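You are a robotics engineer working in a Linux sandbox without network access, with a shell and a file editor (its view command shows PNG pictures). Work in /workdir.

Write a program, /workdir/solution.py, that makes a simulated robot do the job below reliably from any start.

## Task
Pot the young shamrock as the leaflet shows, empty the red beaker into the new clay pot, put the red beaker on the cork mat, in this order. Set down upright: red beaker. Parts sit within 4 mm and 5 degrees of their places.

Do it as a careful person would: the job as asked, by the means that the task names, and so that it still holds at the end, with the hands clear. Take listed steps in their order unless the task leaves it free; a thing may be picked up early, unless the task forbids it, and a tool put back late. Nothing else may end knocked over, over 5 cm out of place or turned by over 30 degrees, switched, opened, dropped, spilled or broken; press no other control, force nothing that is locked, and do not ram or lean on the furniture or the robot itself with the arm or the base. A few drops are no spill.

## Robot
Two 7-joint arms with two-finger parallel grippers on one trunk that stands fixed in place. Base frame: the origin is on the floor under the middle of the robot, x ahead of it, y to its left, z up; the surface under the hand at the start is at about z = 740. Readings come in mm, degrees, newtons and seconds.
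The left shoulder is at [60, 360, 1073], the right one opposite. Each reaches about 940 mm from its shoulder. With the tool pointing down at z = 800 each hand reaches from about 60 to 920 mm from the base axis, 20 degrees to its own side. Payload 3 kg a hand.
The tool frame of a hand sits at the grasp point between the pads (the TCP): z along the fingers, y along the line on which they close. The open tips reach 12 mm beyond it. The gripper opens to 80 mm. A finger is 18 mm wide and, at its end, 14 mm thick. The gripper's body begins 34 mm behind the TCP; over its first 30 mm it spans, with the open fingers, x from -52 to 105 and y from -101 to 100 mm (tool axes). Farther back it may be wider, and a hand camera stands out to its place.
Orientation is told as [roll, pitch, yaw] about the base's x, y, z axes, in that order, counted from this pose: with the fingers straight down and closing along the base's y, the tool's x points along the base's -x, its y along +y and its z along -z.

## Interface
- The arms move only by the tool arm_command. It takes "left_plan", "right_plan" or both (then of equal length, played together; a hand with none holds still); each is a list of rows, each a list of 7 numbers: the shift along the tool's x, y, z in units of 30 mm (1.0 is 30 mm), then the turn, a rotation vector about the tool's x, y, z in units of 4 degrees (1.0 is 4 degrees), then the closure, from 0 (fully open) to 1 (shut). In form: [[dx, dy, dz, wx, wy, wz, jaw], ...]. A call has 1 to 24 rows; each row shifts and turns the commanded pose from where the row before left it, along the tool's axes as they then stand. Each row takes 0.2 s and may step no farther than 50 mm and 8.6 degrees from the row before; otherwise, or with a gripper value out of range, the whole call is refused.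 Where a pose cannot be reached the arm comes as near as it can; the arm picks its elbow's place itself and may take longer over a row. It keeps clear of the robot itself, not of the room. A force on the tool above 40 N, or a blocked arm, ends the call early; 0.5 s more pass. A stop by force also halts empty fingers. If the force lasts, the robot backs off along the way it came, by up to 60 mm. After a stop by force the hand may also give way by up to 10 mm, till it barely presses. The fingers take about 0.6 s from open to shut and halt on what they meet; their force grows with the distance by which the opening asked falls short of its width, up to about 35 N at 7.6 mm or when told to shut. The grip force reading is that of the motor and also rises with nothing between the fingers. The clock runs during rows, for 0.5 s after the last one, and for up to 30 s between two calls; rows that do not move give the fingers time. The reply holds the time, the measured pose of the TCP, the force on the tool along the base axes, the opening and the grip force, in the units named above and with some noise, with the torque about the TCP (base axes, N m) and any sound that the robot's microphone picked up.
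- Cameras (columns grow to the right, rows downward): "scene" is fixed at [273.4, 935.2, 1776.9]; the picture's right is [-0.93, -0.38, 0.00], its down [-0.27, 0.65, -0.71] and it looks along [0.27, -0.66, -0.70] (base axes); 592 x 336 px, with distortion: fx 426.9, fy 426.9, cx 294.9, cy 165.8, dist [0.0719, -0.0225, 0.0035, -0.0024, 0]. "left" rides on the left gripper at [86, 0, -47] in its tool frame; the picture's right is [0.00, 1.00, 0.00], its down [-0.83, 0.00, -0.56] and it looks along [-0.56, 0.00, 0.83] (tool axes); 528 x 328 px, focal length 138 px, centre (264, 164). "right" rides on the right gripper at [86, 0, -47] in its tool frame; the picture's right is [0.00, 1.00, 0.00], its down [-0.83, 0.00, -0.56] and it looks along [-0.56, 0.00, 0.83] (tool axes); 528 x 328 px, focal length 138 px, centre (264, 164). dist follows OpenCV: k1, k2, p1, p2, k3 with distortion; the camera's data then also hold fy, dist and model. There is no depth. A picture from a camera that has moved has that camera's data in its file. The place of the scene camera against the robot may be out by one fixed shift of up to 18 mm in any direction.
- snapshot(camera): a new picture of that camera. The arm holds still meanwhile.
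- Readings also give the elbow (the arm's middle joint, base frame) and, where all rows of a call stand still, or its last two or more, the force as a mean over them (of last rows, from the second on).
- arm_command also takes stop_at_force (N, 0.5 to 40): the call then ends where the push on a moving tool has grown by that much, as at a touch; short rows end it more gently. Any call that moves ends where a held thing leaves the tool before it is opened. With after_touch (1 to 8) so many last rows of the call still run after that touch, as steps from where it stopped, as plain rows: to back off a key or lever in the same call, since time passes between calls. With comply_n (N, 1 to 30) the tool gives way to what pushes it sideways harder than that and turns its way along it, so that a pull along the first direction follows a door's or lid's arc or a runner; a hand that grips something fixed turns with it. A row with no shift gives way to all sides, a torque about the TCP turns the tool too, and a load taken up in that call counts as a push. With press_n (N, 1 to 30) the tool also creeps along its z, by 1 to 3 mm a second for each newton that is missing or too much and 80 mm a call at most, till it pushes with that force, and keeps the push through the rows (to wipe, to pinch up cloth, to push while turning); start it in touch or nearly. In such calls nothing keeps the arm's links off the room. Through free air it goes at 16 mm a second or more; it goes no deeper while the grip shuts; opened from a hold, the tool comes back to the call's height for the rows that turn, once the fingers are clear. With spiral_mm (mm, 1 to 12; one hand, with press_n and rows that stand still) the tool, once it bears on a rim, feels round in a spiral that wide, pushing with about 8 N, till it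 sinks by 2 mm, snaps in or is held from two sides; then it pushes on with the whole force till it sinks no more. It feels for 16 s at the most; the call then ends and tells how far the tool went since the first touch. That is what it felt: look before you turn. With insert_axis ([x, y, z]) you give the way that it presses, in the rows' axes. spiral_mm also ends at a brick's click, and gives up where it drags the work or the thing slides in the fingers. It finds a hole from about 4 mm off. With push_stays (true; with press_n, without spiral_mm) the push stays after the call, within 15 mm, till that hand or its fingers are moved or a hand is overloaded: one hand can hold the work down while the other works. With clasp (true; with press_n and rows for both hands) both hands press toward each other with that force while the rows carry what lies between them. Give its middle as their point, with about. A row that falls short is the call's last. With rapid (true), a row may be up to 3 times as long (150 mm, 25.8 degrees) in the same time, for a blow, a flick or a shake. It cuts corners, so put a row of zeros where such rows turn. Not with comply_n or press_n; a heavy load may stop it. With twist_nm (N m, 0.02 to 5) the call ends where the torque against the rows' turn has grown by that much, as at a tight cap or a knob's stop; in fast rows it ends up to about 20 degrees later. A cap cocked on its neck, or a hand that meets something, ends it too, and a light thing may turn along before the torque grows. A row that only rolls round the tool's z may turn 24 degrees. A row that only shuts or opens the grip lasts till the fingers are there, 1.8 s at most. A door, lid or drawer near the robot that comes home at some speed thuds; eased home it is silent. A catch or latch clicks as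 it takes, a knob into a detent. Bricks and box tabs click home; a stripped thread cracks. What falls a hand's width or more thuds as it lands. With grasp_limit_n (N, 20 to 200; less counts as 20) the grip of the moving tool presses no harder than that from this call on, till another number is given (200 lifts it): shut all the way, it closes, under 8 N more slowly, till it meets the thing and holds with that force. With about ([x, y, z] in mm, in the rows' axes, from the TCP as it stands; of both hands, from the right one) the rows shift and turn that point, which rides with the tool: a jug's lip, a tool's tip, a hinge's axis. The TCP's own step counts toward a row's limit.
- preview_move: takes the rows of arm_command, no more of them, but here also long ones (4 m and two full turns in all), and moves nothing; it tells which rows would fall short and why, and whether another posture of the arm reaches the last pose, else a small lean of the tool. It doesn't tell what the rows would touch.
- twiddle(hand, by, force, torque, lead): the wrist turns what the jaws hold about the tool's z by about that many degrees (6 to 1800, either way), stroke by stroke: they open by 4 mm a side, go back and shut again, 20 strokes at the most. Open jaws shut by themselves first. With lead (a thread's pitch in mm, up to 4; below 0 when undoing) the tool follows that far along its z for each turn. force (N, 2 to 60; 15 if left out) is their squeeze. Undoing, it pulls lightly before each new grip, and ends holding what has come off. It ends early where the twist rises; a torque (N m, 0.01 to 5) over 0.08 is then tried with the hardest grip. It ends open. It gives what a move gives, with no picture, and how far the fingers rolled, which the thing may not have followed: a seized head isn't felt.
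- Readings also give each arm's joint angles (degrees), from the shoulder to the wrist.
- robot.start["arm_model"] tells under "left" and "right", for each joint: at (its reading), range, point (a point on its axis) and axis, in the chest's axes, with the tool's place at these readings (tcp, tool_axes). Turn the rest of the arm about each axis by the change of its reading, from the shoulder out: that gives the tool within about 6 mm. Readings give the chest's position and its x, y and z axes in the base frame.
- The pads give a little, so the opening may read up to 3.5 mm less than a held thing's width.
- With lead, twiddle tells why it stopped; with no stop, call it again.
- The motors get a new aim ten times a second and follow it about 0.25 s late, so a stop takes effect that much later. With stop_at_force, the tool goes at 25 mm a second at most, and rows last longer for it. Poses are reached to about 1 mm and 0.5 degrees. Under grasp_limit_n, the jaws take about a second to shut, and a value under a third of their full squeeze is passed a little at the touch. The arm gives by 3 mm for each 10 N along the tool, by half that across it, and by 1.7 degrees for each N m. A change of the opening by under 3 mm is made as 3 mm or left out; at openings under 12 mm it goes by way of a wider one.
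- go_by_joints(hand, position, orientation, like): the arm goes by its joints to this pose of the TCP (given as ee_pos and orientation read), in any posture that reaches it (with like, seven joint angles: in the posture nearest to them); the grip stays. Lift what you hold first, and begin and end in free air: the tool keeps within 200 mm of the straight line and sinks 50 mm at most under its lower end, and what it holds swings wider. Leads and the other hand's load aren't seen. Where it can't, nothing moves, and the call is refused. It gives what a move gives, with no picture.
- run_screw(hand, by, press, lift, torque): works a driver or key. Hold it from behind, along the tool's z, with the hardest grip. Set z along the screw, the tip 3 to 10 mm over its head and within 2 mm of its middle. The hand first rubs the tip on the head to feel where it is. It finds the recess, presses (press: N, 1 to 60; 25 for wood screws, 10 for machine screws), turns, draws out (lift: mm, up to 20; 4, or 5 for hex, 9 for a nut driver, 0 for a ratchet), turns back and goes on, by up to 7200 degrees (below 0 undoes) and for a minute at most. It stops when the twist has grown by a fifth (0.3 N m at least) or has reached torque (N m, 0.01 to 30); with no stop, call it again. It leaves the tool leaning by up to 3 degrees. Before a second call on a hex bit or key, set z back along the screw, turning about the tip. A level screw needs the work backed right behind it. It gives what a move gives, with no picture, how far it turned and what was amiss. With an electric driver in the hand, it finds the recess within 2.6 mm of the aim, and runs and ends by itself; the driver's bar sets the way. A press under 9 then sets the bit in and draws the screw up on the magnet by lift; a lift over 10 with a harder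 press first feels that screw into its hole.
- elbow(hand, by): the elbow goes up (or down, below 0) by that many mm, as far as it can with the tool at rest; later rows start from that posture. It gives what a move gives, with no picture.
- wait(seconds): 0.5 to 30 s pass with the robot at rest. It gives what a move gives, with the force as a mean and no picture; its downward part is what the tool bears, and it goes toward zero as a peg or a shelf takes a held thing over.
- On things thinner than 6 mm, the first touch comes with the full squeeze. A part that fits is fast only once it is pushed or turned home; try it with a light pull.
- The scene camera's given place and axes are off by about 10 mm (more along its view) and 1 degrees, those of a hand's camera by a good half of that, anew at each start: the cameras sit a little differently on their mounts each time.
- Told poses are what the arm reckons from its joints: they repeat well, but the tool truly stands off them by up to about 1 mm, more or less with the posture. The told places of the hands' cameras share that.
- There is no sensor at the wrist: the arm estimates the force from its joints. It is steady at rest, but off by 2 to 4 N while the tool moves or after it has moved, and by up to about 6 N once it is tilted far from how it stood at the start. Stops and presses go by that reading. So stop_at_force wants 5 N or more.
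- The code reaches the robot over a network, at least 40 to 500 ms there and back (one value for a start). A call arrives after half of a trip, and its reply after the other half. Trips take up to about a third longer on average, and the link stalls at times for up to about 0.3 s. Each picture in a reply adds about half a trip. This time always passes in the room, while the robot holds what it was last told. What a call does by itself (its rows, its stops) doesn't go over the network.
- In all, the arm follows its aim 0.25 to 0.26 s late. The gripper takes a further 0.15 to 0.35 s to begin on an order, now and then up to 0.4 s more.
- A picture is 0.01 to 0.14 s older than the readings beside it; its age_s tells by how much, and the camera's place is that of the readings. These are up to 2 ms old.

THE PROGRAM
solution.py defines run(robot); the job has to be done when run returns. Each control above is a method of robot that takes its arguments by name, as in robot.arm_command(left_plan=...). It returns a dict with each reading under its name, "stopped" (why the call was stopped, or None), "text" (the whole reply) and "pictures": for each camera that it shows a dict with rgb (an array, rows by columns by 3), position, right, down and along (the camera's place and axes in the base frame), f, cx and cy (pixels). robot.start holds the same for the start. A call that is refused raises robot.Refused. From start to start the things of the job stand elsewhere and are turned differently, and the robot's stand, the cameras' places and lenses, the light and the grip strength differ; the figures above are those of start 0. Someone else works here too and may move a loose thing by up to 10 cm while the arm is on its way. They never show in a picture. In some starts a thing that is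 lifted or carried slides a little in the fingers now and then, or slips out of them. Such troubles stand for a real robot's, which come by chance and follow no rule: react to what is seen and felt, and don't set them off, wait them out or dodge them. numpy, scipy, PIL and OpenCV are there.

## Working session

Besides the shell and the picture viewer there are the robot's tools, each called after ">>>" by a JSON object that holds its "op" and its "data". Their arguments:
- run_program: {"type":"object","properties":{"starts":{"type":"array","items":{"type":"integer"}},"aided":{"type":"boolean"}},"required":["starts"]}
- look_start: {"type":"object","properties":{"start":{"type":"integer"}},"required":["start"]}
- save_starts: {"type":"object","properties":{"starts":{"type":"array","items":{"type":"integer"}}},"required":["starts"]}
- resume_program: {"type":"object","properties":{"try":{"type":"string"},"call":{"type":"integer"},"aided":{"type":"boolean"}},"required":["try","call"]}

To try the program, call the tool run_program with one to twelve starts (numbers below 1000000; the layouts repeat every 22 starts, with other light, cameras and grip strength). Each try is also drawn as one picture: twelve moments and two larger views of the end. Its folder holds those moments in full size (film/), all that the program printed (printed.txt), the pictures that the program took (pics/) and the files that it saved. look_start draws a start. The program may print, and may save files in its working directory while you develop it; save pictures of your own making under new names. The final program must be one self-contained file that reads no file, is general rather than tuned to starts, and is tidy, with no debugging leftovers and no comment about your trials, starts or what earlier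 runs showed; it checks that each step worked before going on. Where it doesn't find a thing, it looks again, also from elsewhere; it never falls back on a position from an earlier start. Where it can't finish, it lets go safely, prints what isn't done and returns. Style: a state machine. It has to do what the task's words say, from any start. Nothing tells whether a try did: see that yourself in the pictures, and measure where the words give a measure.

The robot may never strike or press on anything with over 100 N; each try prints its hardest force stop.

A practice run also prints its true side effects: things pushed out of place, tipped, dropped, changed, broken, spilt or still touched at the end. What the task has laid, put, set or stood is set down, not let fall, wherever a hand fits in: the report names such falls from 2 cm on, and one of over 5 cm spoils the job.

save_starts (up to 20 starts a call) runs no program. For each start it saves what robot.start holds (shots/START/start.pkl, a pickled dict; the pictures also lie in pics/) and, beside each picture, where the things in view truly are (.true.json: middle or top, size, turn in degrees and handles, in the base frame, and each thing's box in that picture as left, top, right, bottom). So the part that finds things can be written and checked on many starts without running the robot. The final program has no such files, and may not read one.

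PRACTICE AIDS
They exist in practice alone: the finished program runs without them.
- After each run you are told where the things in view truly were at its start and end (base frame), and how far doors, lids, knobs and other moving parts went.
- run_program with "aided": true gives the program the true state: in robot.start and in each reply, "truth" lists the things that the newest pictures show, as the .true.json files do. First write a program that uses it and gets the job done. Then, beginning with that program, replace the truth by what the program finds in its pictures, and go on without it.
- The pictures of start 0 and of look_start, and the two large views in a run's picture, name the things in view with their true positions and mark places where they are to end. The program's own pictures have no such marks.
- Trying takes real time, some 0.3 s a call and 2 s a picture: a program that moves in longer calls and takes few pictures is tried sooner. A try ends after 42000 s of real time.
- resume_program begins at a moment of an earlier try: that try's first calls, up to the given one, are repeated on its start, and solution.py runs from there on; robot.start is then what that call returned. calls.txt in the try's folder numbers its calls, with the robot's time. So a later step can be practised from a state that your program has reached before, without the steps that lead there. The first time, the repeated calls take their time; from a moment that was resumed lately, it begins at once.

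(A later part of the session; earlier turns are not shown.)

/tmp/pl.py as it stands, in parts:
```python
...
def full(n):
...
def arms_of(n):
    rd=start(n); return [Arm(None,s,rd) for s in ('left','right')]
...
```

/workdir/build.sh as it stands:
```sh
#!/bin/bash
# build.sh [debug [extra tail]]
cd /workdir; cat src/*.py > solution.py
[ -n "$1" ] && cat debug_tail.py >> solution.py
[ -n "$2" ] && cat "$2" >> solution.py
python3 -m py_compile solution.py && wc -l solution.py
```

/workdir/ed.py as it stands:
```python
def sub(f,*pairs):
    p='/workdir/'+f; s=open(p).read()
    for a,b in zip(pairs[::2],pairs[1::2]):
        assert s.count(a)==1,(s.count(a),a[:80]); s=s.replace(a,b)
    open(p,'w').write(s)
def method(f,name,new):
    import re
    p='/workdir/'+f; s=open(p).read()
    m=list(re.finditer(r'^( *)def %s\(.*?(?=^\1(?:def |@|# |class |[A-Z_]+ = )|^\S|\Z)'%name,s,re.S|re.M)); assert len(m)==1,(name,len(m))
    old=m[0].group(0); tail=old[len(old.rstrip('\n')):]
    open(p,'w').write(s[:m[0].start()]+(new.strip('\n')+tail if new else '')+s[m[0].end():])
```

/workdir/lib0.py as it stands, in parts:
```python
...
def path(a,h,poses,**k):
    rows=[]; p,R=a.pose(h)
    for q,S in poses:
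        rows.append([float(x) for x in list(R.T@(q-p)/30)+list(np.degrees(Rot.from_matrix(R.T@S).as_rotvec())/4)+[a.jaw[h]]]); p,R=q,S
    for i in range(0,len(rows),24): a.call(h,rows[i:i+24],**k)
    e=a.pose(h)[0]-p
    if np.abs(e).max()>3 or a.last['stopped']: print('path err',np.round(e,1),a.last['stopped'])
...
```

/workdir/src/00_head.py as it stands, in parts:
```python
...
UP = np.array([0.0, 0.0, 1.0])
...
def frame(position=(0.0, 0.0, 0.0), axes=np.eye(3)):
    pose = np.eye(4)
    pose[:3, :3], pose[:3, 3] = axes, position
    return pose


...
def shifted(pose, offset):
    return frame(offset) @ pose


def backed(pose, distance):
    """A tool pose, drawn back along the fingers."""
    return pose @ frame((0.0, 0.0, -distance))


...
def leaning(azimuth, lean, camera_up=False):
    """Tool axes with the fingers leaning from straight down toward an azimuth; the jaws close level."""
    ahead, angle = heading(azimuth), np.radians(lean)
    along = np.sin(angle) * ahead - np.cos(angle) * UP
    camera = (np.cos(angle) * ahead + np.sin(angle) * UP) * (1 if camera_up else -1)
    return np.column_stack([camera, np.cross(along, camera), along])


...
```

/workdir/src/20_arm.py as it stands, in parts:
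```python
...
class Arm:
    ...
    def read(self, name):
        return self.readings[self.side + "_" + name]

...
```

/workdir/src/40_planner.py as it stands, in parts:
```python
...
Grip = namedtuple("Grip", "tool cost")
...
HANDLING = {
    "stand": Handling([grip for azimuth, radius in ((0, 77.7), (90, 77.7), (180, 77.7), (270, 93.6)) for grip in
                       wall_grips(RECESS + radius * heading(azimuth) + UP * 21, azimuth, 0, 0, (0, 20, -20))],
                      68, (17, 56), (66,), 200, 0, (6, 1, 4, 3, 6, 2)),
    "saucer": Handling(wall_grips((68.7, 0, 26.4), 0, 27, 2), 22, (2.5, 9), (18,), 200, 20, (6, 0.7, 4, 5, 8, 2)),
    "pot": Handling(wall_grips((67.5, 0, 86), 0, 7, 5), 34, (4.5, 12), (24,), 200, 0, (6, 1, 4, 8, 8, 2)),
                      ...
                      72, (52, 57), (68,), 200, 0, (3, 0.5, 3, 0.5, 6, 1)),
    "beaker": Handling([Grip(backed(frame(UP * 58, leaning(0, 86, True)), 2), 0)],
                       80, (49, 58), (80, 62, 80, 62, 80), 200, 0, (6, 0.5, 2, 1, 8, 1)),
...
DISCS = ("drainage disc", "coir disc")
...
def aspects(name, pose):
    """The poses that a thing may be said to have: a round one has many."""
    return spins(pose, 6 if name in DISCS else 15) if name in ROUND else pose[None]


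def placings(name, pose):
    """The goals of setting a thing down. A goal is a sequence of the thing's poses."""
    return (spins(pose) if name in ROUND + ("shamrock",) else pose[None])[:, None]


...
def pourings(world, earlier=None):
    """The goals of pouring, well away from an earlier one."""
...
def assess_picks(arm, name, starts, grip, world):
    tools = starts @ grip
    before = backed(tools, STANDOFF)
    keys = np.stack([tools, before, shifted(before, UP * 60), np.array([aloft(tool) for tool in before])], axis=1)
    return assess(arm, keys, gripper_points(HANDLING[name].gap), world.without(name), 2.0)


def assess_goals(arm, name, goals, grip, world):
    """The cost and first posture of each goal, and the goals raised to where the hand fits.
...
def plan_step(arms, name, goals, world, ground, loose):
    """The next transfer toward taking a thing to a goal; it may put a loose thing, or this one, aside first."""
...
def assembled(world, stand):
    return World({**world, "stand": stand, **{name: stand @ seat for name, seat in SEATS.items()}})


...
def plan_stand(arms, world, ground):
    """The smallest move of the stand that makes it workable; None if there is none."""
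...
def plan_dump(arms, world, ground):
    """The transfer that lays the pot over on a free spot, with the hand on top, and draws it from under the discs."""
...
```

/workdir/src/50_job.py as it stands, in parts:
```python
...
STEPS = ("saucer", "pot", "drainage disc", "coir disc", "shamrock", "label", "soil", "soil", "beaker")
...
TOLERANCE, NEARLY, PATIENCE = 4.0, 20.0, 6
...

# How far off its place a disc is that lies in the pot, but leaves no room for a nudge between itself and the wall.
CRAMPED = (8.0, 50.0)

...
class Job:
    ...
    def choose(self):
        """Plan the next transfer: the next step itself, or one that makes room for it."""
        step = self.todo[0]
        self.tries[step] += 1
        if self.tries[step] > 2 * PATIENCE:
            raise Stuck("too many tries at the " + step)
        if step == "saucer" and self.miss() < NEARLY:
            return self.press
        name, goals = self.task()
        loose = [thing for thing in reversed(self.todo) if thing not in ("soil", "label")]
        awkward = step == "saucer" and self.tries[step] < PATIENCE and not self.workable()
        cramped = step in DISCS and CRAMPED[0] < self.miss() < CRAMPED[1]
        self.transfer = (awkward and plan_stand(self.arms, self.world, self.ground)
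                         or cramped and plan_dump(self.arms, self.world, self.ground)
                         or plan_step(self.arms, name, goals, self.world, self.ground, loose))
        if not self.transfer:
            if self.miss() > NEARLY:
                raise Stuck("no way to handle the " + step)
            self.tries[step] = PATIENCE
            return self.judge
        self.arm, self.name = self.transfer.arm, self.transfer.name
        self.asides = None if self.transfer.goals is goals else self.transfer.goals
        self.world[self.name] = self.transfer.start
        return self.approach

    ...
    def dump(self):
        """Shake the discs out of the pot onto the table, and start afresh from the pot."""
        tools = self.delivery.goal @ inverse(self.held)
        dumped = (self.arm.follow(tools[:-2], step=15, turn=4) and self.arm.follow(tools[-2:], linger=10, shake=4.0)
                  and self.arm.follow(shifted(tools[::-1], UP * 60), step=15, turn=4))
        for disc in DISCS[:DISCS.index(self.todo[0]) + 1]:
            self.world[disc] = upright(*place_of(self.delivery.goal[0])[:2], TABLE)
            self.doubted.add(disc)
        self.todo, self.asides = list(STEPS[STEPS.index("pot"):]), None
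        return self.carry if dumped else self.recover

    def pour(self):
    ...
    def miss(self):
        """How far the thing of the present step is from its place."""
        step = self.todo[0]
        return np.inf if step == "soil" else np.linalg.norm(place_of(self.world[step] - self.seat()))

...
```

```bash
cd /workdir && cat /tmp/pl.py; sed -n '1,/^class Arm/p' src/20_arm.py
```

```text
import glob,sys,time,os; sys.path.insert(0,'/workdir')
for m in sorted(glob.glob('/workdir/src/*.py')): exec(open(m).read())
from tools import *
tilt_of=lambda p:np.degrees(np.arccos(np.clip(p[2,2],-1,1)))
KEY={'drain':'drainage disc','coir':'coir disc','plant':'shamrock'}
def layout(n):
    W=World()
    for k,t in truth(n).items():
        if k in NAMES:
            k=KEY.get(NAMES[k],NAMES[k]); P=upright(t['centre'][0],t['centre'][1],t['foot_top_z'][0],t['yaw'])
            W[k]=P@frame((0,-96.5,0)) if k=='leaflet' else P
    W['block']=shifted(W['label'],-7*UP)
    return W
import pickle
for f in surveys():
    n=int(f.split('start')[1].split('/')[0])%22
EXTRA={}
if os.path.exists('/workdir/tmp/extra.pkl'): EXTRA=pickle.load(open('/workdir/tmp/extra.pkl','rb'))
else:
    for f in surveys():
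        n=int(f.split('start')[1].split('/')[0])%22; T=true_of(pickle.load(open(f,'rb')))
        EXTRA[n]={k:T[k] for k in ('mat','leaflet') if k in T}
    pickle.dump(EXTRA,open('/workdir/tmp/extra.pkl','wb'))
def full(n):
    W=layout(n)
    for k,t in EXTRA.get(n,{}).items():
        P=upright(t['centre'][0],t['centre'][1],740,t['yaw']); W[k]=P@frame((0,-96.5,0)) if k=='leaflet' else P
    W.setdefault('leaflet',upright(max(925,max(p[0,3]+SHAPES[k].radius*.8 for k,p in W.items() if abs(p[1,3])<250)+20),0,740,-90))
    if 'mat' not in W:
        for y in range(-380,-600,-10):
            if W.distance(np.array([[620,y,750.]]),200,table=False)[0]>90: break
        W['mat']=upright(620,y,740,0)
    return W
def arms_of(n):
    rd=start(n); return [Arm(None,s,rd) for s in ('left','right')]
def ground_of(W): return cv2.convexHull(np.vstack([apply(p,SHAPES[k].skin) for k,p in W.items()])[:,:2].astype(np.float32))
# -------------------------------------------------------------------------------------------------------- arms

# How far the wrist lies behind the TCP, and how far it gets from the shoulder.
HAND, REACH = 207.0, 810.0

# Balls that fill the forearm: their offsets from the wrist, sideways and toward the elbow, and their radii.
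FOREARM = ((-8, 0, 55), (35, 0, 56), (80, 0, 59), (85, 60, 46), (80, 120, 44), (50, 180, 55), (0, 220, 62),
           (0, 300, 65))


class Chain:
    """The kinematics of one arm, for many postures at once."""

    def __init__(self, model, chest, chest_axes):
        axes, origin = np.array(chest_axes, float).T, np.array(chest, float)
        self.at = np.radians(model["at"])
        self.low, self.high = np.radians(model["range"]).T
        self.points = np.array(model["point"]) @ axes.T + origin
        self.axes = unit(np.array(model["axis"]) @ axes.T)
        self.tool = frame(axes @ model["tcp"] + origin, axes @ np.array(model["tool_axes"]).T)
        self.cross = np.array([np.cross(np.eye(3), axis) for axis in self.axes])
        self.shoulder = self.points[0]

    def forward(self, joints):
        """The tool's poses, and a point on each joint's axis with its direction."""
        count = len(joints)
        turned, moved = np.tile(np.eye(3), (count, 1, 1)), np.zeros((count, 3))
        points, axes = np.empty((count, 7, 3)), np.empty((count, 7, 3))
        for j, cross in enumerate(self.cross):
            points[:, j], axes[:, j] = turned @ self.points[j] + moved, turned @ self.axes[j]
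            angle = (joints[:, j] - self.at[j])[:, None, None]
            turned = turned @ (np.eye(3) + np.sin(angle) * cross + (1 - np.cos(angle)) * (cross @ cross))
            moved = points[:, j] - turned @ self.points[j]
        poses = np.tile(np.eye(4), (count, 1, 1))
        poses[:, :3, :3], poses[:, :3, 3] = turned, moved
        return poses @ self.tool, points, axes

    def converge(self, joints, goals, rounds):
        """Postures near the given ones that reach the goals with the elbow up, and whether they do."""
        joints = joints.copy()
        for left in range(rounds, -1, -1):
            poses, points, axes = self.forward(joints)
            twist = Rotation.from_matrix(goals[..., :3, :3] @ np.swapaxes(poses[:, :3, :3], 1, 2)).as_rotvec()
            error = np.hstack([(place_of(goals) - place_of(poses)) / 300, twist])
            size = np.linalg.norm(error, axis=1)
            if not left:
                return joints, size < 0.004
            error *= np.minimum(1.0, 0.4 / np.maximum(size, 1e-9))[:, None]
            effect = np.concatenate([np.cross(axes, place_of(poses)[:, None] - points) / 300, axes], axis=2)
            drift = np.zeros_like(joints)
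            drift[:, 2] = -0.2 * joints[:, 2] * (left > 2)
            error -= np.einsum("nj,njk->nk", drift, effect)
            normal = np.swapaxes(effect, 1, 2) @ effect + 1e-3 * np.eye(6)
            joints += drift + (effect @ np.linalg.solve(normal, error[..., None]))[..., 0]
            joints[:, :6] = np.clip(joints[:, :6], self.low[:6], self.high[:6])

    def strain(self, joints, caution):
        """How awkward postures are; infinite next to a joint's stop, a stretched elbow or a straight wrist."""
        room = np.degrees(np.minimum(joints - self.low, self.high - joints))
        room[:, 3] = np.minimum(room[:, 3], np.degrees(joints[:, 3]) - 32)
        room[:, 5] = np.minimum(room[:, 5], np.degrees(joints[:, 5]) - 8)
        return np.where(room.min(axis=1) > 7 * caution, ((14 / np.maximum(room, 1.0)) ** 2).sum(axis=1), np.inf)

    def solve(self, goals, caution=1.0):
        """The easiest posture for each goal, and its strain."""
        wrists = np.radians([0.0, 100.0, -100.0])
        goals = np.repeat(goals, len(wrists), axis=0)
        reach = place_of(backed(goals, HAND)) - self.shoulder
        seeds = np.tile(np.radians([0.0, 20.0, 0.0, 95.0, 0.0, 85.0, 0.0]), (len(goals), 1))
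        seeds[:, 0] = np.arctan2(reach[:, 1], reach[:, 0]) * self.axes[0, 2]
        seeds[:, 4] = np.resize(wrists, len(goals))
        poses, _, axes = self.forward(seeds)
        roll = np.swapaxes(poses[:, :3, :3], 1, 2) @ goals[:, :3, :3]
        sense = np.sum(axes[:, 6] * poses[:, :3, 2], axis=1)
        seeds[:, 6] = sense * np.arctan2(roll[:, 1, 0] - roll[:, 0, 1], roll[:, 0, 0] + roll[:, 1, 1])
        joints, reached = self.converge(seeds, goals, 24)
        joints[:, 6] = (joints[:, 6] - self.low[6]) % (2 * np.pi) + self.low[6]
        strain = np.where(reached, self.strain(joints, caution), np.inf).reshape(-1, len(wrists))
        best = strain.argmin(axis=1)
        each = np.arange(len(best))
        return joints.reshape(-1, len(wrists), 7)[each, best], strain[each, best]

    def clearance(self, joints, world):
        """The gap that wrist and forearm leave in each posture; the forearm joins the wrist from one side."""
        poses, points, axes = self.forward(joints)
        elbow, wrist, aside = points[:, 3], points[:, 5], axes[:, 5]
        back = axes[:, 4] * np.sign(np.sum(axes[:, 4] * (elbow - wrist), axis=1, keepdims=True))
        balls = [(place_of(backed(poses, depth)), radius) for depth, radius in ((150, 48), (HAND, 56), (245, 50))]
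        balls += [(wrist + out * aside + up * back, radius) for out, up, radius in FOREARM]
        centres, radii = zip(*balls, (elbow, 65))
        return (world.distance(np.stack(centres, axis=1), 90.0) - radii).min(axis=1)

    def trace(self, joints, poses, caution):
        """The postures on a way through these poses, and the worst strain on it."""
        postures, joints = [], joints[None]
        for pose in poses:
            joints, reached = self.converge(joints, pose, 7)
            if not reached[0]:
                return None, np.inf
            postures.append(joints[0])
        postures = np.array(postures)
        return postures, self.strain(postures, caution).max()


class Arm:
```

```bash
cd /workdir && cat /tmp/pl1.py; cat > /tmp/bg.py <<'E'
exec(open('/tmp/pl.py').read())
H0=HANDLING['beaker']
for n in map(int,sys.argv[1].split(',')):
    W=full(n); arms=arms_of(n); D=assembled(W,W['stand']); out=[]
    for h,lean in ((58,86),(68,90),(72,90)):
        g=backed(frame(UP*h,leaning(0,lean,True)),2); HANDLING['beaker']=H0._replace(grips=[Grip(g,0)])
        P=pourings(D); cnt=[int(np.isfinite(assess_goals(a,'beaker',P,g,D)[0]).sum()) for a in arms]
        pk=[int(np.isfinite(assess_picks(a,'beaker',aspects('beaker',D['beaker']),g,D)[0]).sum()) for a in arms]
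        mt=[int(np.isfinite(assess_goals(a,'beaker',placings('beaker',shifted(D['mat'],UP*5)),g,D)[0]).sum()) for a in arms]
        out.append('pour%s pick%s mat%s'%(cnt,pk,mt))
    print(n,' | '.join(out).replace(', ',','),flush=True)
E
(python3 /tmp/bg.py 0,1,2,3,4,5,6,7,8,9,10 > /tmp/bg1.txt &) ; time python3 /tmp/bg.py 11,12,13,14,15,16,17,18,19,20,21 > /tmp/bg2.txt; sleep 10; cat /tmp/bg1.txt /tmp/bg2.txt
```

```text
exec(open('/tmp/pl.py').read())
for n in map(int,sys.argv[1:]):
    W=full(n); arms=arms_of(n); G=ground_of(W); s='%d '%n; t0=time.time()
    if not workable(arms,W,W['stand']):
        T=plan_stand(arms,W,G)
        if T: g=T.goals[0,0]; s+='STAND %s %.0fmm %.0fdeg '%(T.arm.side[0],*apart(g,W['stand'])); W['stand']=g
        else: s+='STAND NONE '
        s+='(%.0fs) '%(time.time()-t0)
    todo=list(SEATS)+['soil','beaker']
    for i,name in enumerate(todo):
        t0=time.time(); thing='beaker' if name=='soil' else name
        goal=W['stand']@SEATS[name] if name in SEATS else shifted(W['mat'],UP*5.6)
        goals=pourings(W) if name=='soil' else seatings(name,goal)
        s+=name[:4]+':'
        for _ in range(6):
            T=plan_step(arms,thing,goals,W,G,[k for k in todo[i:][::-1] if k not in('soil','label')])
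            if not T: s+='NONE'; break
            gi=[k for k,g in enumerate(HANDLING[T.name].grips) if np.allclose(g.tool,T.grip)]
            s+='%s%d=%.0f'%(T.arm.side[0],gi[0],T.cost)
            if T.goals is goals:
                if name=='soil':
                    c,q,_=assess_goals(T.arm,'beaker',goals,T.grip,W); c+=posture_change(q,T.joints)
                    k=next(k for k in np.argsort(c) if deliver(T.arm,T.joints,'beaker',T.start,goals[k],T.grip,W)); s+=str(POURS[k]).replace(' ','')
                break
            W[T.name]=T.goals[0,0]; s+='[%s>%d,%d]'%(T.name[:2],*place_of(W[T.name])[:2])
        s+=' '+('(%.0fs) '%(time.time()-t0) if time.time()-t0>8 else '')
        if name!='soil': W[name]=goal
    print(s,flush=True)
0 pour[12,23] pick[0,3] mat[0,9] | pour[12,25] pick[0,3] mat[0,9] | pour[11,25] pick[0,3] mat[0,9]
1 pour[10,18] pick[0,4] mat[0,8] | pour[8,19] pick[0,4] mat[0,8] | pour[8,19] pick[0,4] mat[0,11]
2 pour[29,15] pick[0,9] mat[3,11] | pour[28,17] pick[0,9] mat[3,11] | pour[29,17] pick[0,9] mat[3,11]
3 pour[32,26] pick[0,5] mat[0,13] | pour[34,30] pick[0,5] mat[0,13] | pour[33,30] pick[0,5] mat[0,13]
4 pour[53,38] pick[0,4] mat[4,12] | pour[55,41] pick[0,4] mat[4,12] | pour[55,40] pick[0,4] mat[4,12]
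5 pour[6,18] pick[0,4] mat[0,10] | pour[6,18] pick[0,4] mat[0,9] | pour[6,18] pick[0,4] mat[0,10]
6 pour[11,41] pick[0,7] mat[0,11] | pour[11,45] pick[0,6] mat[0,10] | pour[11,43] pick[0,7] mat[0,10]
7 pour[19,16] pick[0,11] mat[5,14] | pour[22,16] pick[0,11] mat[5,14] | pour[22,16] pick[0,11] mat[6,15]
8 pour[43,70] pick[0,5] mat[0,9] | pour[44,72] pick[0,5] mat[0,8] | pour[43,74] pick[0,5] mat[0,8]
11 pour[10,16] pick[0,7] mat[0,11] | pour[9,18] pick[0,7] mat[0,11] | pour[8,18] pick[0,7] mat[0,11]
12 pour[42,33] pick[0,7] mat[0,13] | pour[47,35] pick[0,7] mat[0,11] | pour[48,34] pick[0,7] mat[0,12]
13 pour[4,29] pick[0,6] mat[0,7] | pour[4,31] pick[0,4] mat[0,7] | pour[4,29] pick[0,5] mat[0,7]
14 pour[22,29] pick[0,5] mat[0,12] | pour[19,31] pick[0,4] mat[0,11] | pour[23,31] pick[0,4] mat[0,12]
15 pour[9,24] pick[0,7] mat[0,10] | pour[6,25] pick[0,6] mat[0,10] | pour[6,24] pick[0,7] mat[0,10]
16 pour[8,32] pick[0,3] mat[0,10] | pour[7,29] pick[0,3] mat[0,10] | pour[6,30] pick[0,3] mat[0,12]
17 pour[22,27] pick[9,9] mat[0,6] | pour[22,27] pick[9,9] mat[0,6] | pour[22,28] pick[9,9] mat[0,7]
18 pour[0,32] pick[11,10] mat[0,12] | pour[0,34] pick[10,9] mat[0,12] | pour[0,34] pick[10,9] mat[0,13]
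19 pour[33,20] pick[1,7] mat[0,15] | pour[33,21] pick[1,6] mat[0,13] | pour[31,23] pick[2,7] mat[0,13]
20 pour[32,30] pick[1,7] mat[3,12] | pour[34,28] pick[1,7] mat[2,11] | pour[33,28] pick[1,7] mat[4,12]
21 pour[15,32] pick[0,5] mat[0,12] | pour[16,34] pick[0,5] mat[0,11] | pour[15,34] pick[0,5] mat[0,11]
real	8m39.370s
user	6m17.415s
sys	0m0.998s
```

```bash
cd /workdir && cat /tmp/bg1.txt | tail -2; python3 - <<'E'
import sys; sys.path.insert(0,'/workdir')
from ed import *
sub('src/40_planner.py','Grip(backed(frame(UP * 58, leaning(0, 86, True)), 2), 0)','Grip(backed(frame(UP * 70, leaning(0, 90, True)), 2), 0)')
sub('src/50_job.py','''# How far off its place a disc is that lies in the pot, but leaves no room for a nudge between itself and the wall.
CRAMPED = (8.0, 50.0)''','''# How far off its place a disc leaves no room for a nudge between itself and the wall, and may still lie in the pot.
CRAMPED, POTTED = 8.0, 50.0''',
'''        cramped = step in DISCS and CRAMPED[0] < self.miss() < CRAMPED[1]
        self.transfer = (awkward and plan_stand(self.arms, self.world, self.ground)
                         or cramped and plan_dump(self.arms, self.world, self.ground)
                         or plan_step(self.arms, name, goals, self.world, self.ground, loose))
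''','''        astray = step in DISCS and TOLERANCE < self.miss() < POTTED and self.tries["dump"] < 3
        stubborn = astray and (self.miss() > CRAMPED or self.tries[step] >= PATIENCE)
        self.transfer = (awkward and plan_stand(self.arms, self.world, self.ground)
                         or not stubborn and plan_step(self.arms, name, goals, self.world, self.ground, loose)
                         or astray and plan_dump(self.arms, self.world, self.ground)
                         or stubborn and plan_step(self.arms, name, goals, self.world, self.ground, loose))
''',
'''        self.todo, self.asides = list(STEPS[STEPS.index("pot"):]), None
''','''        self.todo, self.asides = list(STEPS[STEPS.index("pot"):]), None
        self.tries = Counter(dump=self.tries["dump"] + 1)
''')
E
sed -n '/def check/,/def recover/p' src/50_job.py; ./build.sh debug
```

```text
7 pour[19,16] pick[0,11] mat[5,14] | pour[22,16] pick[0,11] mat[5,14] | pour[22,16] pick[0,11] mat[6,15]
8 pour[43,70] pick[0,5] mat[0,9] | pour[44,72] pick[0,5] mat[0,8] | pour[43,74] pick[0,5] mat[0,8]
    def check(self):
        """Measure where the thing has come to rest. The floor of the beaker shows red if the soil is out."""
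        bearers = [] if self.asides is not None else ["mat" if self.name == "beaker" else "stand"]
        views = self.examine(self.name, *bearers)
        if not views:
            self.doubted.add(self.name)
        elif self.todo == ["beaker"] and darkness(views, self.world, apply(self.world["beaker"], ring(12, 6))) > SOIL:
            if len(self.pours) < 3:
                self.todo.insert(0, "soil")
            else:
                self.flaws.append("soil: some seems to be left in the beaker")
        return self.locate

    def recover(self):
1928 solution.py
```

>>> {"op": "run_program", "data": {"starts": [1013,337,327,350,338,334,344,1004], "aided": true}}

```text
start 1013: the program ran to its end; ended at 845 s after 409 calls; force stops 1, the hardest at 40 N; side effects: none; picture: runs/133_start1013/film.png
truly, at the start (base frame, mm): wooden pot stand middle [815.0, -55.0, 750.0], turned -97.0 degrees; yellow name label middle [632.0, -222.0, 769.0], turned -104.0 degrees; glazed saucer middle [592.0, 110.0, 753.0], turned 177.0 degrees; new clay pot middle [826.0, 201.0, 783.0], turned -81.0 degrees; drainage disc middle [592.0, 292.0, 746.0], turned -47.0 degrees; coir disc middle [780.0, 340.0, 747.0], turned 86.0 degrees; young shamrock middle [804.0, -223.0, 763.0], turned 8.0 degrees; red beaker middle [842.0, -348.0, 810.0], turned -130.0 degrees; cork mat top [652.0, -360.0, 745.0], turned 30.0 degrees; third young leaf tuft middle [779.0, -219.0, 838.0], turned to 0.0 degrees (shut -45.0, open 60.0); fourth young leaf tuft middle [791.0, -246.0, 836.0], turned to 0.0 degrees (shut -45.0, open 60.0); fifth young leaf tuft middle [823.0, -243.0, 834.0], turned to 0.0 degrees (shut -45.0, open 60.0); second young leaf tuft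 middle [800.0, -196.0, 834.0], turned to 0.0 degrees (shut -45.0, open 60.0); cork mat middle [652.0, -360.0, 743.0], turned 30.0 degrees
truly, at the end (base frame, mm): wooden pot stand middle [789.0, -71.0, 750.0], turned -97.0 degrees; yellow name label middle [703.0, -61.0, 769.0], turned -97.0 degrees; glazed saucer middle [807.0, -74.0, 759.0], turned 159.0 degrees; new clay pot middle [807.0, -74.0, 795.0], turned -92.0 degrees; young shamrock middle [806.0, -74.0, 807.0], turned 3.0 degrees; red beaker middle [652.0, -360.0, 816.0], turned 123.0 degrees; cork mat top [651.0, -362.0, 745.0], turned 30.0 degrees
truly, parts that move: third young leaf tuft turns from -45 (shut) to 60 (open) degrees: 0 at the start, -0.4 to 0 on the way, -0.3 at the end; fourth young leaf tuft turns from -45 (shut) to 60 (open) degrees: 0 at the start, -11.8 to 0 on the way, -0.2 at the end; fifth young leaf tuft turns from -45 (shut) to 60 (open) degrees: 0 at the start, -0.1 to 0 on the way, -0.1 at the end; second young leaf tuft turns from -45 (shut) to 60 (open) degrees: 0 at the start, -21.1 to 0 on the way, -0.7 at the end; first young leaf tuft turns from -45 (shut) to 60 (open) degrees: 0 at the start, -0.7 to 0 on the way, -0.6 at the end
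solution.py:1865: UserWarning: Gimbal lock detected. Setting third angle to zero since it is not possible to uniquely determine all angles.
  t0=_time.process_time(); r=f(*a,**k); m=after(r,*a)

start 337: the program ran to its end; ended at 759 s after 357 calls; force stops 0; side effects: none; picture: runs/133_start337/film.png
truly, at the start (base frame, mm): wooden pot stand middle [790.0, 17.0, 750.0], turned -84.0 degrees; yellow name label middle [616.0, -98.0, 769.0], turned -112.0 degrees; glazed saucer middle [758.0, 406.0, 753.0], turned 171.0 degrees; new clay pot middle [734.0, 223.0, 783.0], turned -177.0 degrees; drainage disc middle [604.0, 92.0, 746.0], turned 88.0 degrees; coir disc middle [615.0, 495.0, 747.0], turned -107.0 degrees; young shamrock middle [840.0, -154.0, 763.0], turned 45.0 degrees; red beaker middle [663.0, -397.0, 810.0], turned 152.0 degrees; cork mat top [589.0, -211.0, 745.0], turned 91.0 degrees; cork mat middle [589.0, -211.0, 743.0], turned 91.0 degrees; little label block middle [616.0, -98.0, 750.0], turned -112.0 degrees; third young leaf tuft middle [818.0, -166.0, 838.0], turned to 0.0 degrees (shut -45.0, open 60.0); second young leaf tuft middle [820.0, -134.0, 834.0], turned to 0.0 degrees (shut -45.0, open 60.0)
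truly, at the end (base frame, mm): wooden pot stand middle [765.0, 32.0, 750.0], turned -84.0 degrees; yellow name label middle [678.0, 23.0, 769.0], turned -86.0 degrees; glazed saucer middle [780.0, 33.0, 759.0], turned 148.0 degrees; new clay pot middle [780.0, 33.0, 795.0], turned 111.0 degrees; young shamrock middle [783.0, 35.0, 807.0], turned 52.0 degrees; red beaker middle [587.0, -213.0, 816.0], turned -180.0 degrees; cork mat top [587.0, -213.0, 745.0], turned 91.0 degrees
truly, parts that move: third young leaf tuft turns from -45 (shut) to 60 (open) degrees: 0 at the start, -0.1 to 0 on the way, -0 at the end; second young leaf tuft turns from -45 (shut) to 60 (open) degrees: 0 at the start, -21.7 to 0 on the way, -0.5 at the end; first young leaf tuft turns from -45 (shut) to 60 (open) degrees: 0 at the start, -0.7 to 0 on the way, -0.7 at the end; fifth young leaf tuft turns from -45 (shut) to 60 (open) degrees: 0 at the start, 0 to 0 on the way, 0 at the end; fourth young leaf tuft turns from -45 (shut) to 60 (open) degrees: 0 at the start, -11.7 to 0 on the way, -0.4 at the end

start 327: the program ran to its end; ended at 1099 s after 586 calls; force stops 0; side effects: none; picture: runs/133_start327/film.png
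truly, at the start (base frame, mm): wooden pot stand middle [766.0, 30.0, 750.0], turned -2.0 degrees; yellow name label middle [616.0, -68.0, 769.0], turned -73.0 degrees; glazed saucer middle [581.0, 285.0, 753.0], turned -114.0 degrees; new clay pot middle [802.0, 271.0, 783.0], turned -66.0 degrees; drainage disc middle [566.0, 469.0, 746.0], turned 144.0 degrees; coir disc middle [919.0, 421.0, 747.0], turned 4.0 degrees; young shamrock middle [877.0, -241.0, 763.0], turned 70.0 degrees; red beaker middle [754.0, -204.0, 810.0], turned -40.0 degrees; cork mat top [777.0, -384.0, 745.0], turned -10.0 degrees; second young leaf tuft middle [851.0, -232.0, 834.0], turned to 0.0 degrees (shut -45.0, open 60.0); third young leaf tuft middle [861.0, -262.0, 838.0], turned to 0.0 degrees (shut -45.0, open 60.0); first young leaf tuft middle [879.0, -212.0, 830.0], turned to 0.0 degrees (shut -45.0, open 60.0); fourth young leaf tuft middle [891.0, -263.0, 836.0], turned to 0.0 degrees (shut -45.0, open 60.0)
truly, at the end (base frame, mm): wooden pot stand middle [766.0, 30.0, 750.0], turned -2.0 degrees; yellow name label middle [762.0, -57.0, 769.0], turned -2.0 degrees; glazed saucer middle [766.0, 45.0, 759.0], turned -146.0 degrees; new clay pot middle [767.0, 46.0, 795.0], turned -81.0 degrees; young shamrock middle [765.0, 50.0, 807.0], turned 66.0 degrees; red beaker middle [779.0, -384.0, 816.0], turned -82.0 degrees; cork mat top [778.0, -384.0, 745.0], turned -10.0 degrees
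truly, parts that move: second young leaf tuft turns from -45 (shut) to 60 (open) degrees: 0 at the start, -21.4 to 0 on the way, -0.4 at the end; third young leaf tuft turns from -45 (shut) to 60 (open) degrees: 0 at the start, -0.7 to 0.4 on the way, -0.5 at the end; first young leaf tuft turns from -45 (shut) to 60 (open) degrees: 0 at the start, -3 to 0.2 on the way, -0.7 at the end; fourth young leaf tuft turns from -45 (shut) to 60 (open) degrees: 0 at the start, -13.5 to 0 on the way, -0.1 at the end; fifth young leaf tuft turns from -45 (shut) to 60 (open) degrees: 0 at the start, -36.7 to 0.1 on the way, -0.4 at the end

start 350: the program ran to its end; ended at 943 s after 403 calls; force stops 0; side effects: none; picture: runs/133_start350/film.png
truly, at the start (base frame, mm): wooden pot stand middle [770.0, 21.0, 750.0], turned 105.0 degrees; yellow name label middle [630.0, -148.0, 769.0], turned -67.0 degrees; glazed saucer middle [631.0, 239.0, 753.0], turned 103.0 degrees; new clay pot middle [842.0, 262.0, 783.0], turned -101.0 degrees; drainage disc middle [567.0, 405.0, 746.0], turned 18.0 degrees; coir disc middle [695.0, 391.0, 747.0], turned -16.0 degrees; young shamrock middle [827.0, -150.0, 763.0], turned 113.0 degrees; red beaker middle [718.0, -236.0, 810.0], turned 0.0 degrees; cork mat top [608.0, -316.0, 745.0], turned -79.0 degrees; cork mat middle [608.0, -316.0, 743.0], turned -79.0 degrees; little label block middle [630.0, -148.0, 750.0], turned -67.0 degrees
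truly, at the end (base frame, mm): wooden pot stand middle [733.0, 43.0, 750.0], turned 131.0 degrees; yellow name label middle [799.0, 100.0, 769.0], turned 131.0 degrees; glazed saucer middle [722.0, 33.0, 759.0], turned 73.0 degrees; new clay pot middle [722.0, 33.0, 795.0], turned -90.0 degrees; young shamrock middle [723.0, 32.0, 807.0], turned 143.0 degrees; red beaker middle [610.0, -315.0, 816.0], turned -16.0 degrees; cork mat top [609.0, -315.0, 745.0], turned -79.0 degrees; cork mat middle [609.0, -315.0, 743.0], turned -79.0 degrees
truly, parts that move: first young leaf tuft turns from -45 (shut) to 60 (open) degrees: 0 at the start, -1.2 to 0.4 on the way, -0.5 at the end; fifth young leaf tuft turns from -45 (shut) to 60 (open) degrees: 0 at the start, -37.5 to 0 on the way, -0.4 at the end; second young leaf tuft turns from -45 (shut) to 60 (open) degrees: 0 at the start, -18.1 to 0 on the way, -0.5 at the end; third young leaf tuft turns from -45 (shut) to 60 (open) degrees: 0 at the start, 0 to 0.2 on the way, 0.1 at the end; fourth young leaf tuft turns from -45 (shut) to 60 (open) degrees: 0 at the start, -1.2 to 0.2 on the way, -0.7 at the end
solution.py:1865: UserWarning: Gimbal lock detected. Setting third angle to zero since it is not possible to uniquely determine all angles.
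  t0=_time.process_time(); r=f(*a,**k); m=after(r,*a)

start 338: the program ran to its end; ended at 932 s after 434 calls; force stops 0; side effects: none; picture: runs/133_start338/film.png
truly, at the start (base frame, mm): wooden pot stand middle [644.0, -73.0, 750.0], turned -92.0 degrees; yellow name label middle [609.0, -264.0, 769.0], turned -98.0 degrees; glazed saucer middle [855.0, 298.0, 753.0], turned -52.0 degrees; new clay pot middle [633.0, 181.0, 783.0], turned 176.0 degrees; drainage disc middle [805.0, 76.0, 746.0], turned 131.0 degrees; coir disc middle [857.0, -25.0, 747.0], turned -115.0 degrees; young shamrock middle [901.0, -130.0, 763.0], turned -116.0 degrees; red beaker middle [705.0, -257.0, 810.0], turned -72.0 degrees; cork mat top [732.0, -480.0, 745.0], turned -73.0 degrees; little label block middle [609.0, -264.0, 750.0], turned -98.0 degrees
truly, at the end (base frame, mm): wooden pot stand middle [644.0, -73.0, 750.0], turned -92.0 degrees; yellow name label middle [556.0, -70.0, 769.0], turned -91.0 degrees; glazed saucer middle [659.0, -75.0, 759.0], turned -111.0 degrees; new clay pot middle [660.0, -75.0, 795.0], turned 175.0 degrees; young shamrock middle [659.0, -73.0, 807.0], turned -110.0 degrees; red beaker middle [733.0, -480.0, 816.0], turned 133.0 degrees; cork mat top [732.0, -480.0, 745.0], turned -73.0 degrees
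truly, parts that move: fourth young leaf tuft turns from -45 (shut) to 60 (open) degrees: 0 at the start, -23.7 to 0 on the way, -0.3 at the end; fifth young leaf tuft turns from -45 (shut) to 60 (open) degrees: 0 at the start, -30.3 to 15.9 on the way, -0.5 at the end; third young leaf tuft turns from -45 (shut) to 60 (open) degrees: 0 at the start, 0 to 4.6 on the way, 0.4 at the end; first young leaf tuft turns from -45 (shut) to 60 (open) degrees: 0 at the start, -22.9 to 0 on the way, -0.5 at the end; second young leaf tuft turns from -45 (shut) to 60 (open) degrees: 0 at the start, -21.4 to 0 on the way, -0.6 at the end
solution.py:1865: UserWarning: Gimbal lock detected. Setting third angle to zero since it is not possible to uniquely determine all angles.
  t0=_time.process_time(); r=f(*a,**k); m=after(r,*a)

start 334: the program ran to its end; ended at 1184 s after 575 calls; force stops 0; side effects: none; picture: runs/133_start334/film.png
truly, at the start (base frame, mm): wooden pot stand middle [677.0, 42.0, 750.0], turned -63.0 degrees; yellow name label middle [623.0, -138.0, 769.0], turned -99.0 degrees; glazed saucer middle [651.0, 270.0, 753.0], turned -168.0 degrees; new clay pot middle [854.0, 396.0, 783.0], turned 87.0 degrees; drainage disc middle [583.0, 439.0, 746.0], turned -116.0 degrees; coir disc middle [717.0, 411.0, 747.0], turned 50.0 degrees; young shamrock middle [745.0, -314.0, 763.0], turned 125.0 degrees; red beaker middle [787.0, -162.0, 810.0], turned 85.0 degrees; cork mat top [589.0, -290.0, 745.0], turned -87.0 degrees; first young leaf tuft middle [722.0, -296.0, 830.0], turned to 0.0 degrees (shut -45.0, open 60.0); second young leaf tuft middle [723.0, -330.0, 834.0], turned to 0.0 degrees (shut -45.0, open 60.0); fifth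 young leaf tuft middle [754.0, -288.0, 834.0], turned to 0.0 degrees (shut -45.0, open 60.0); little label block middle [623.0, -138.0, 750.0], turned -99.0 degrees; cork mat middle [589.0, -290.0, 743.0], turned -87.0 degrees; third young leaf tuft middle [754.0, -338.0, 838.0], turned to 0.0 degrees (shut -45.0, open 60.0); fourth young leaf tuft middle [772.0, -314.0, 836.0], turned to 0.0 degrees (shut -45.0, open 60.0)
truly, at the end (base frame, mm): wooden pot stand middle [677.0, 42.0, 750.0], turned -63.0 degrees; yellow name label middle [599.0, 2.0, 769.0], turned -62.0 degrees; glazed saucer middle [692.0, 50.0, 759.0], turned 159.0 degrees; new clay pot middle [692.0, 49.0, 795.0], turned 33.0 degrees; young shamrock middle [691.0, 50.0, 807.0], turned 130.0 degrees; red beaker middle [593.0, -289.0, 816.0], turned -45.0 degrees; cork mat top [593.0, -288.0, 745.0], turned -87.0 degrees
truly, parts that move: first young leaf tuft turns from -45 (shut) to 60 (open) degrees: 0 at the start, -2.3 to 0 on the way, -0.2 at the end; second young leaf tuft turns from -45 (shut) to 60 (open) degrees: 0 at the start, -20.9 to 0 on the way, -0.6 at the end; fifth young leaf tuft turns from -45 (shut) to 60 (open) degrees: 0 at the start, -35.2 to 0 on the way, -1 at the end; third young leaf tuft turns from -45 (shut) to 60 (open) degrees: 0 at the start, -0.1 to 0.7 on the way, 0.1 at the end; fourth young leaf tuft turns from -45 (shut) to 60 (open) degrees: 0 at the start, -0.1 to 0.1 on the way, -0.1 at the end

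start 344: the program ran to its end; ended at 888 s after 392 calls; force stops 0; side effects: none; picture: runs/133_start344/film.png
truly, at the start (base frame, mm): wooden pot stand middle [766.0, -48.0, 750.0], turned -84.0 degrees; yellow name label middle [688.0, -228.0, 769.0], turned -119.0 degrees; glazed saucer middle [612.0, 168.0, 753.0], turned -167.0 degrees; new clay pot middle [809.0, 149.0, 783.0], turned -88.0 degrees; drainage disc middle [611.0, 332.0, 746.0], turned 127.0 degrees; coir disc middle [836.0, 313.0, 747.0], turned 22.0 degrees; young shamrock middle [822.0, -199.0, 763.0], turned 78.0 degrees; red beaker middle [800.0, -322.0, 810.0], turned 32.0 degrees; cork mat top [642.0, -393.0, 745.0], turned -178.0 degrees; little label block middle [688.0, -228.0, 750.0], turned -119.0 degrees; second young leaf tuft middle [795.0, -194.0, 834.0], turned to 0.0 degrees (shut -45.0, open 60.0); cork mat middle [642.0, -393.0, 743.0], turned -178.0 degrees; third young leaf tuft middle [809.0, -222.0, 838.0], turned to 0.0 degrees (shut -45.0, open 60.0)
truly, at the end (base frame, mm): wooden pot stand middle [766.0, -48.0, 750.0], turned -84.0 degrees; yellow name label middle [679.0, -57.0, 769.0], turned -85.0 degrees; glazed saucer middle [781.0, -46.0, 759.0], turned -174.0 degrees; new clay pot middle [782.0, -47.0, 795.0], turned -97.0 degrees; young shamrock middle [781.0, -46.0, 807.0], turned 72.0 degrees; red beaker middle [643.0, -396.0, 816.0], turned -2.0 degrees; cork mat top [642.0, -393.0, 745.0], turned -178.0 degrees; cork mat middle [642.0, -393.0, 743.0], turned -178.0 degrees
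truly, parts that move: second young leaf tuft turns from -45 (shut) to 60 (open) degrees: 0 at the start, -21 to 0 on the way, -0.6 at the end; third young leaf tuft turns from -45 (shut) to 60 (open) degrees: 0 at the start, -0.1 to 0.3 on the way, 0.1 at the end; first young leaf tuft turns from -45 (shut) to 60 (open) degrees: 0 at the start, -1.1 to 0 on the way, -0.7 at the end; fifth young leaf tuft turns from -45 (shut) to 60 (open) degrees: 0 at the start, -28.5 to 0 on the way, -0.5 at the end; fourth young leaf tuft turns from -45 (shut) to 60 (open) degrees: 0 at the start, -13.5 to 0 on the way, -0.3 at the end
solution.py:1865: UserWarning: Gimbal lock detected. Setting third angle to zero since it is not possible to uniquely determine all angles.
  t0=_time.process_time(); r=f(*a,**k); m=after(r,*a)

start 1004: the program ran to its end; ended at 775 s after 328 calls; force stops 0; side effects: none; picture: runs/133_start1004/film.png
truly, at the start (base frame, mm): wooden pot stand middle [766.0, -48.0, 750.0], turned -84.0 degrees; yellow name label middle [688.0, -228.0, 769.0], turned -119.0 degrees; glazed saucer middle [612.0, 168.0, 753.0], turned -167.0 degrees; new clay pot middle [809.0, 149.0, 783.0], turned -88.0 degrees; drainage disc middle [611.0, 332.0, 746.0], turned 127.0 degrees; coir disc middle [836.0, 313.0, 747.0], turned 22.0 degrees; young shamrock middle [822.0, -199.0, 763.0], turned 78.0 degrees; red beaker middle [800.0, -322.0, 810.0], turned 32.0 degrees; cork mat top [642.0, -393.0, 745.0], turned -178.0 degrees
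truly, at the end (base frame, mm): wooden pot stand middle [766.0, -48.0, 750.0], turned -84.0 degrees; yellow name label middle [678.0, -57.0, 769.0], turned -84.0 degrees; glazed saucer middle [782.0, -47.0, 759.0], turned 171.0 degrees; new clay pot middle [782.0, -47.0, 795.0], turned -99.0 degrees; young shamrock middle [787.0, -44.0, 807.0], turned 93.0 degrees; red beaker middle [643.0, -392.0, 816.0], turned -22.0 degrees; cork mat top [642.0, -393.0, 745.0], turned -178.0 degrees; cork mat middle [642.0, -393.0, 743.0], turned -178.0 degrees
truly, parts that move: first young leaf tuft turns from -45 (shut) to 60 (open) degrees: 0 at the start, 0 to 0 on the way, -0 at the end; second young leaf tuft turns from -45 (shut) to 60 (open) degrees: 0 at the start, -21.5 to 0 on the way, -0.3 at the end; fifth young leaf tuft turns from -45 (shut) to 60 (open) degrees: 0 at the start, 0 to 0 on the way, -0 at the end; third young leaf tuft turns from -45 (shut) to 60 (open) degrees: 0 at the start, -0.7 to 0 on the way, -0.7 at the end; fourth young leaf tuft turns from -45 (shut) to 60 (open) degrees: 0 at the start, -11.8 to 0 on the way, -0.3 at the end
solution.py:1865: UserWarning: Gimbal lock detected. Setting third angle to zero since it is not possible to uniquely determine all angles.
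  t0=_time.process_time(); r=f(*a,**k); m=after(r,*a)
```

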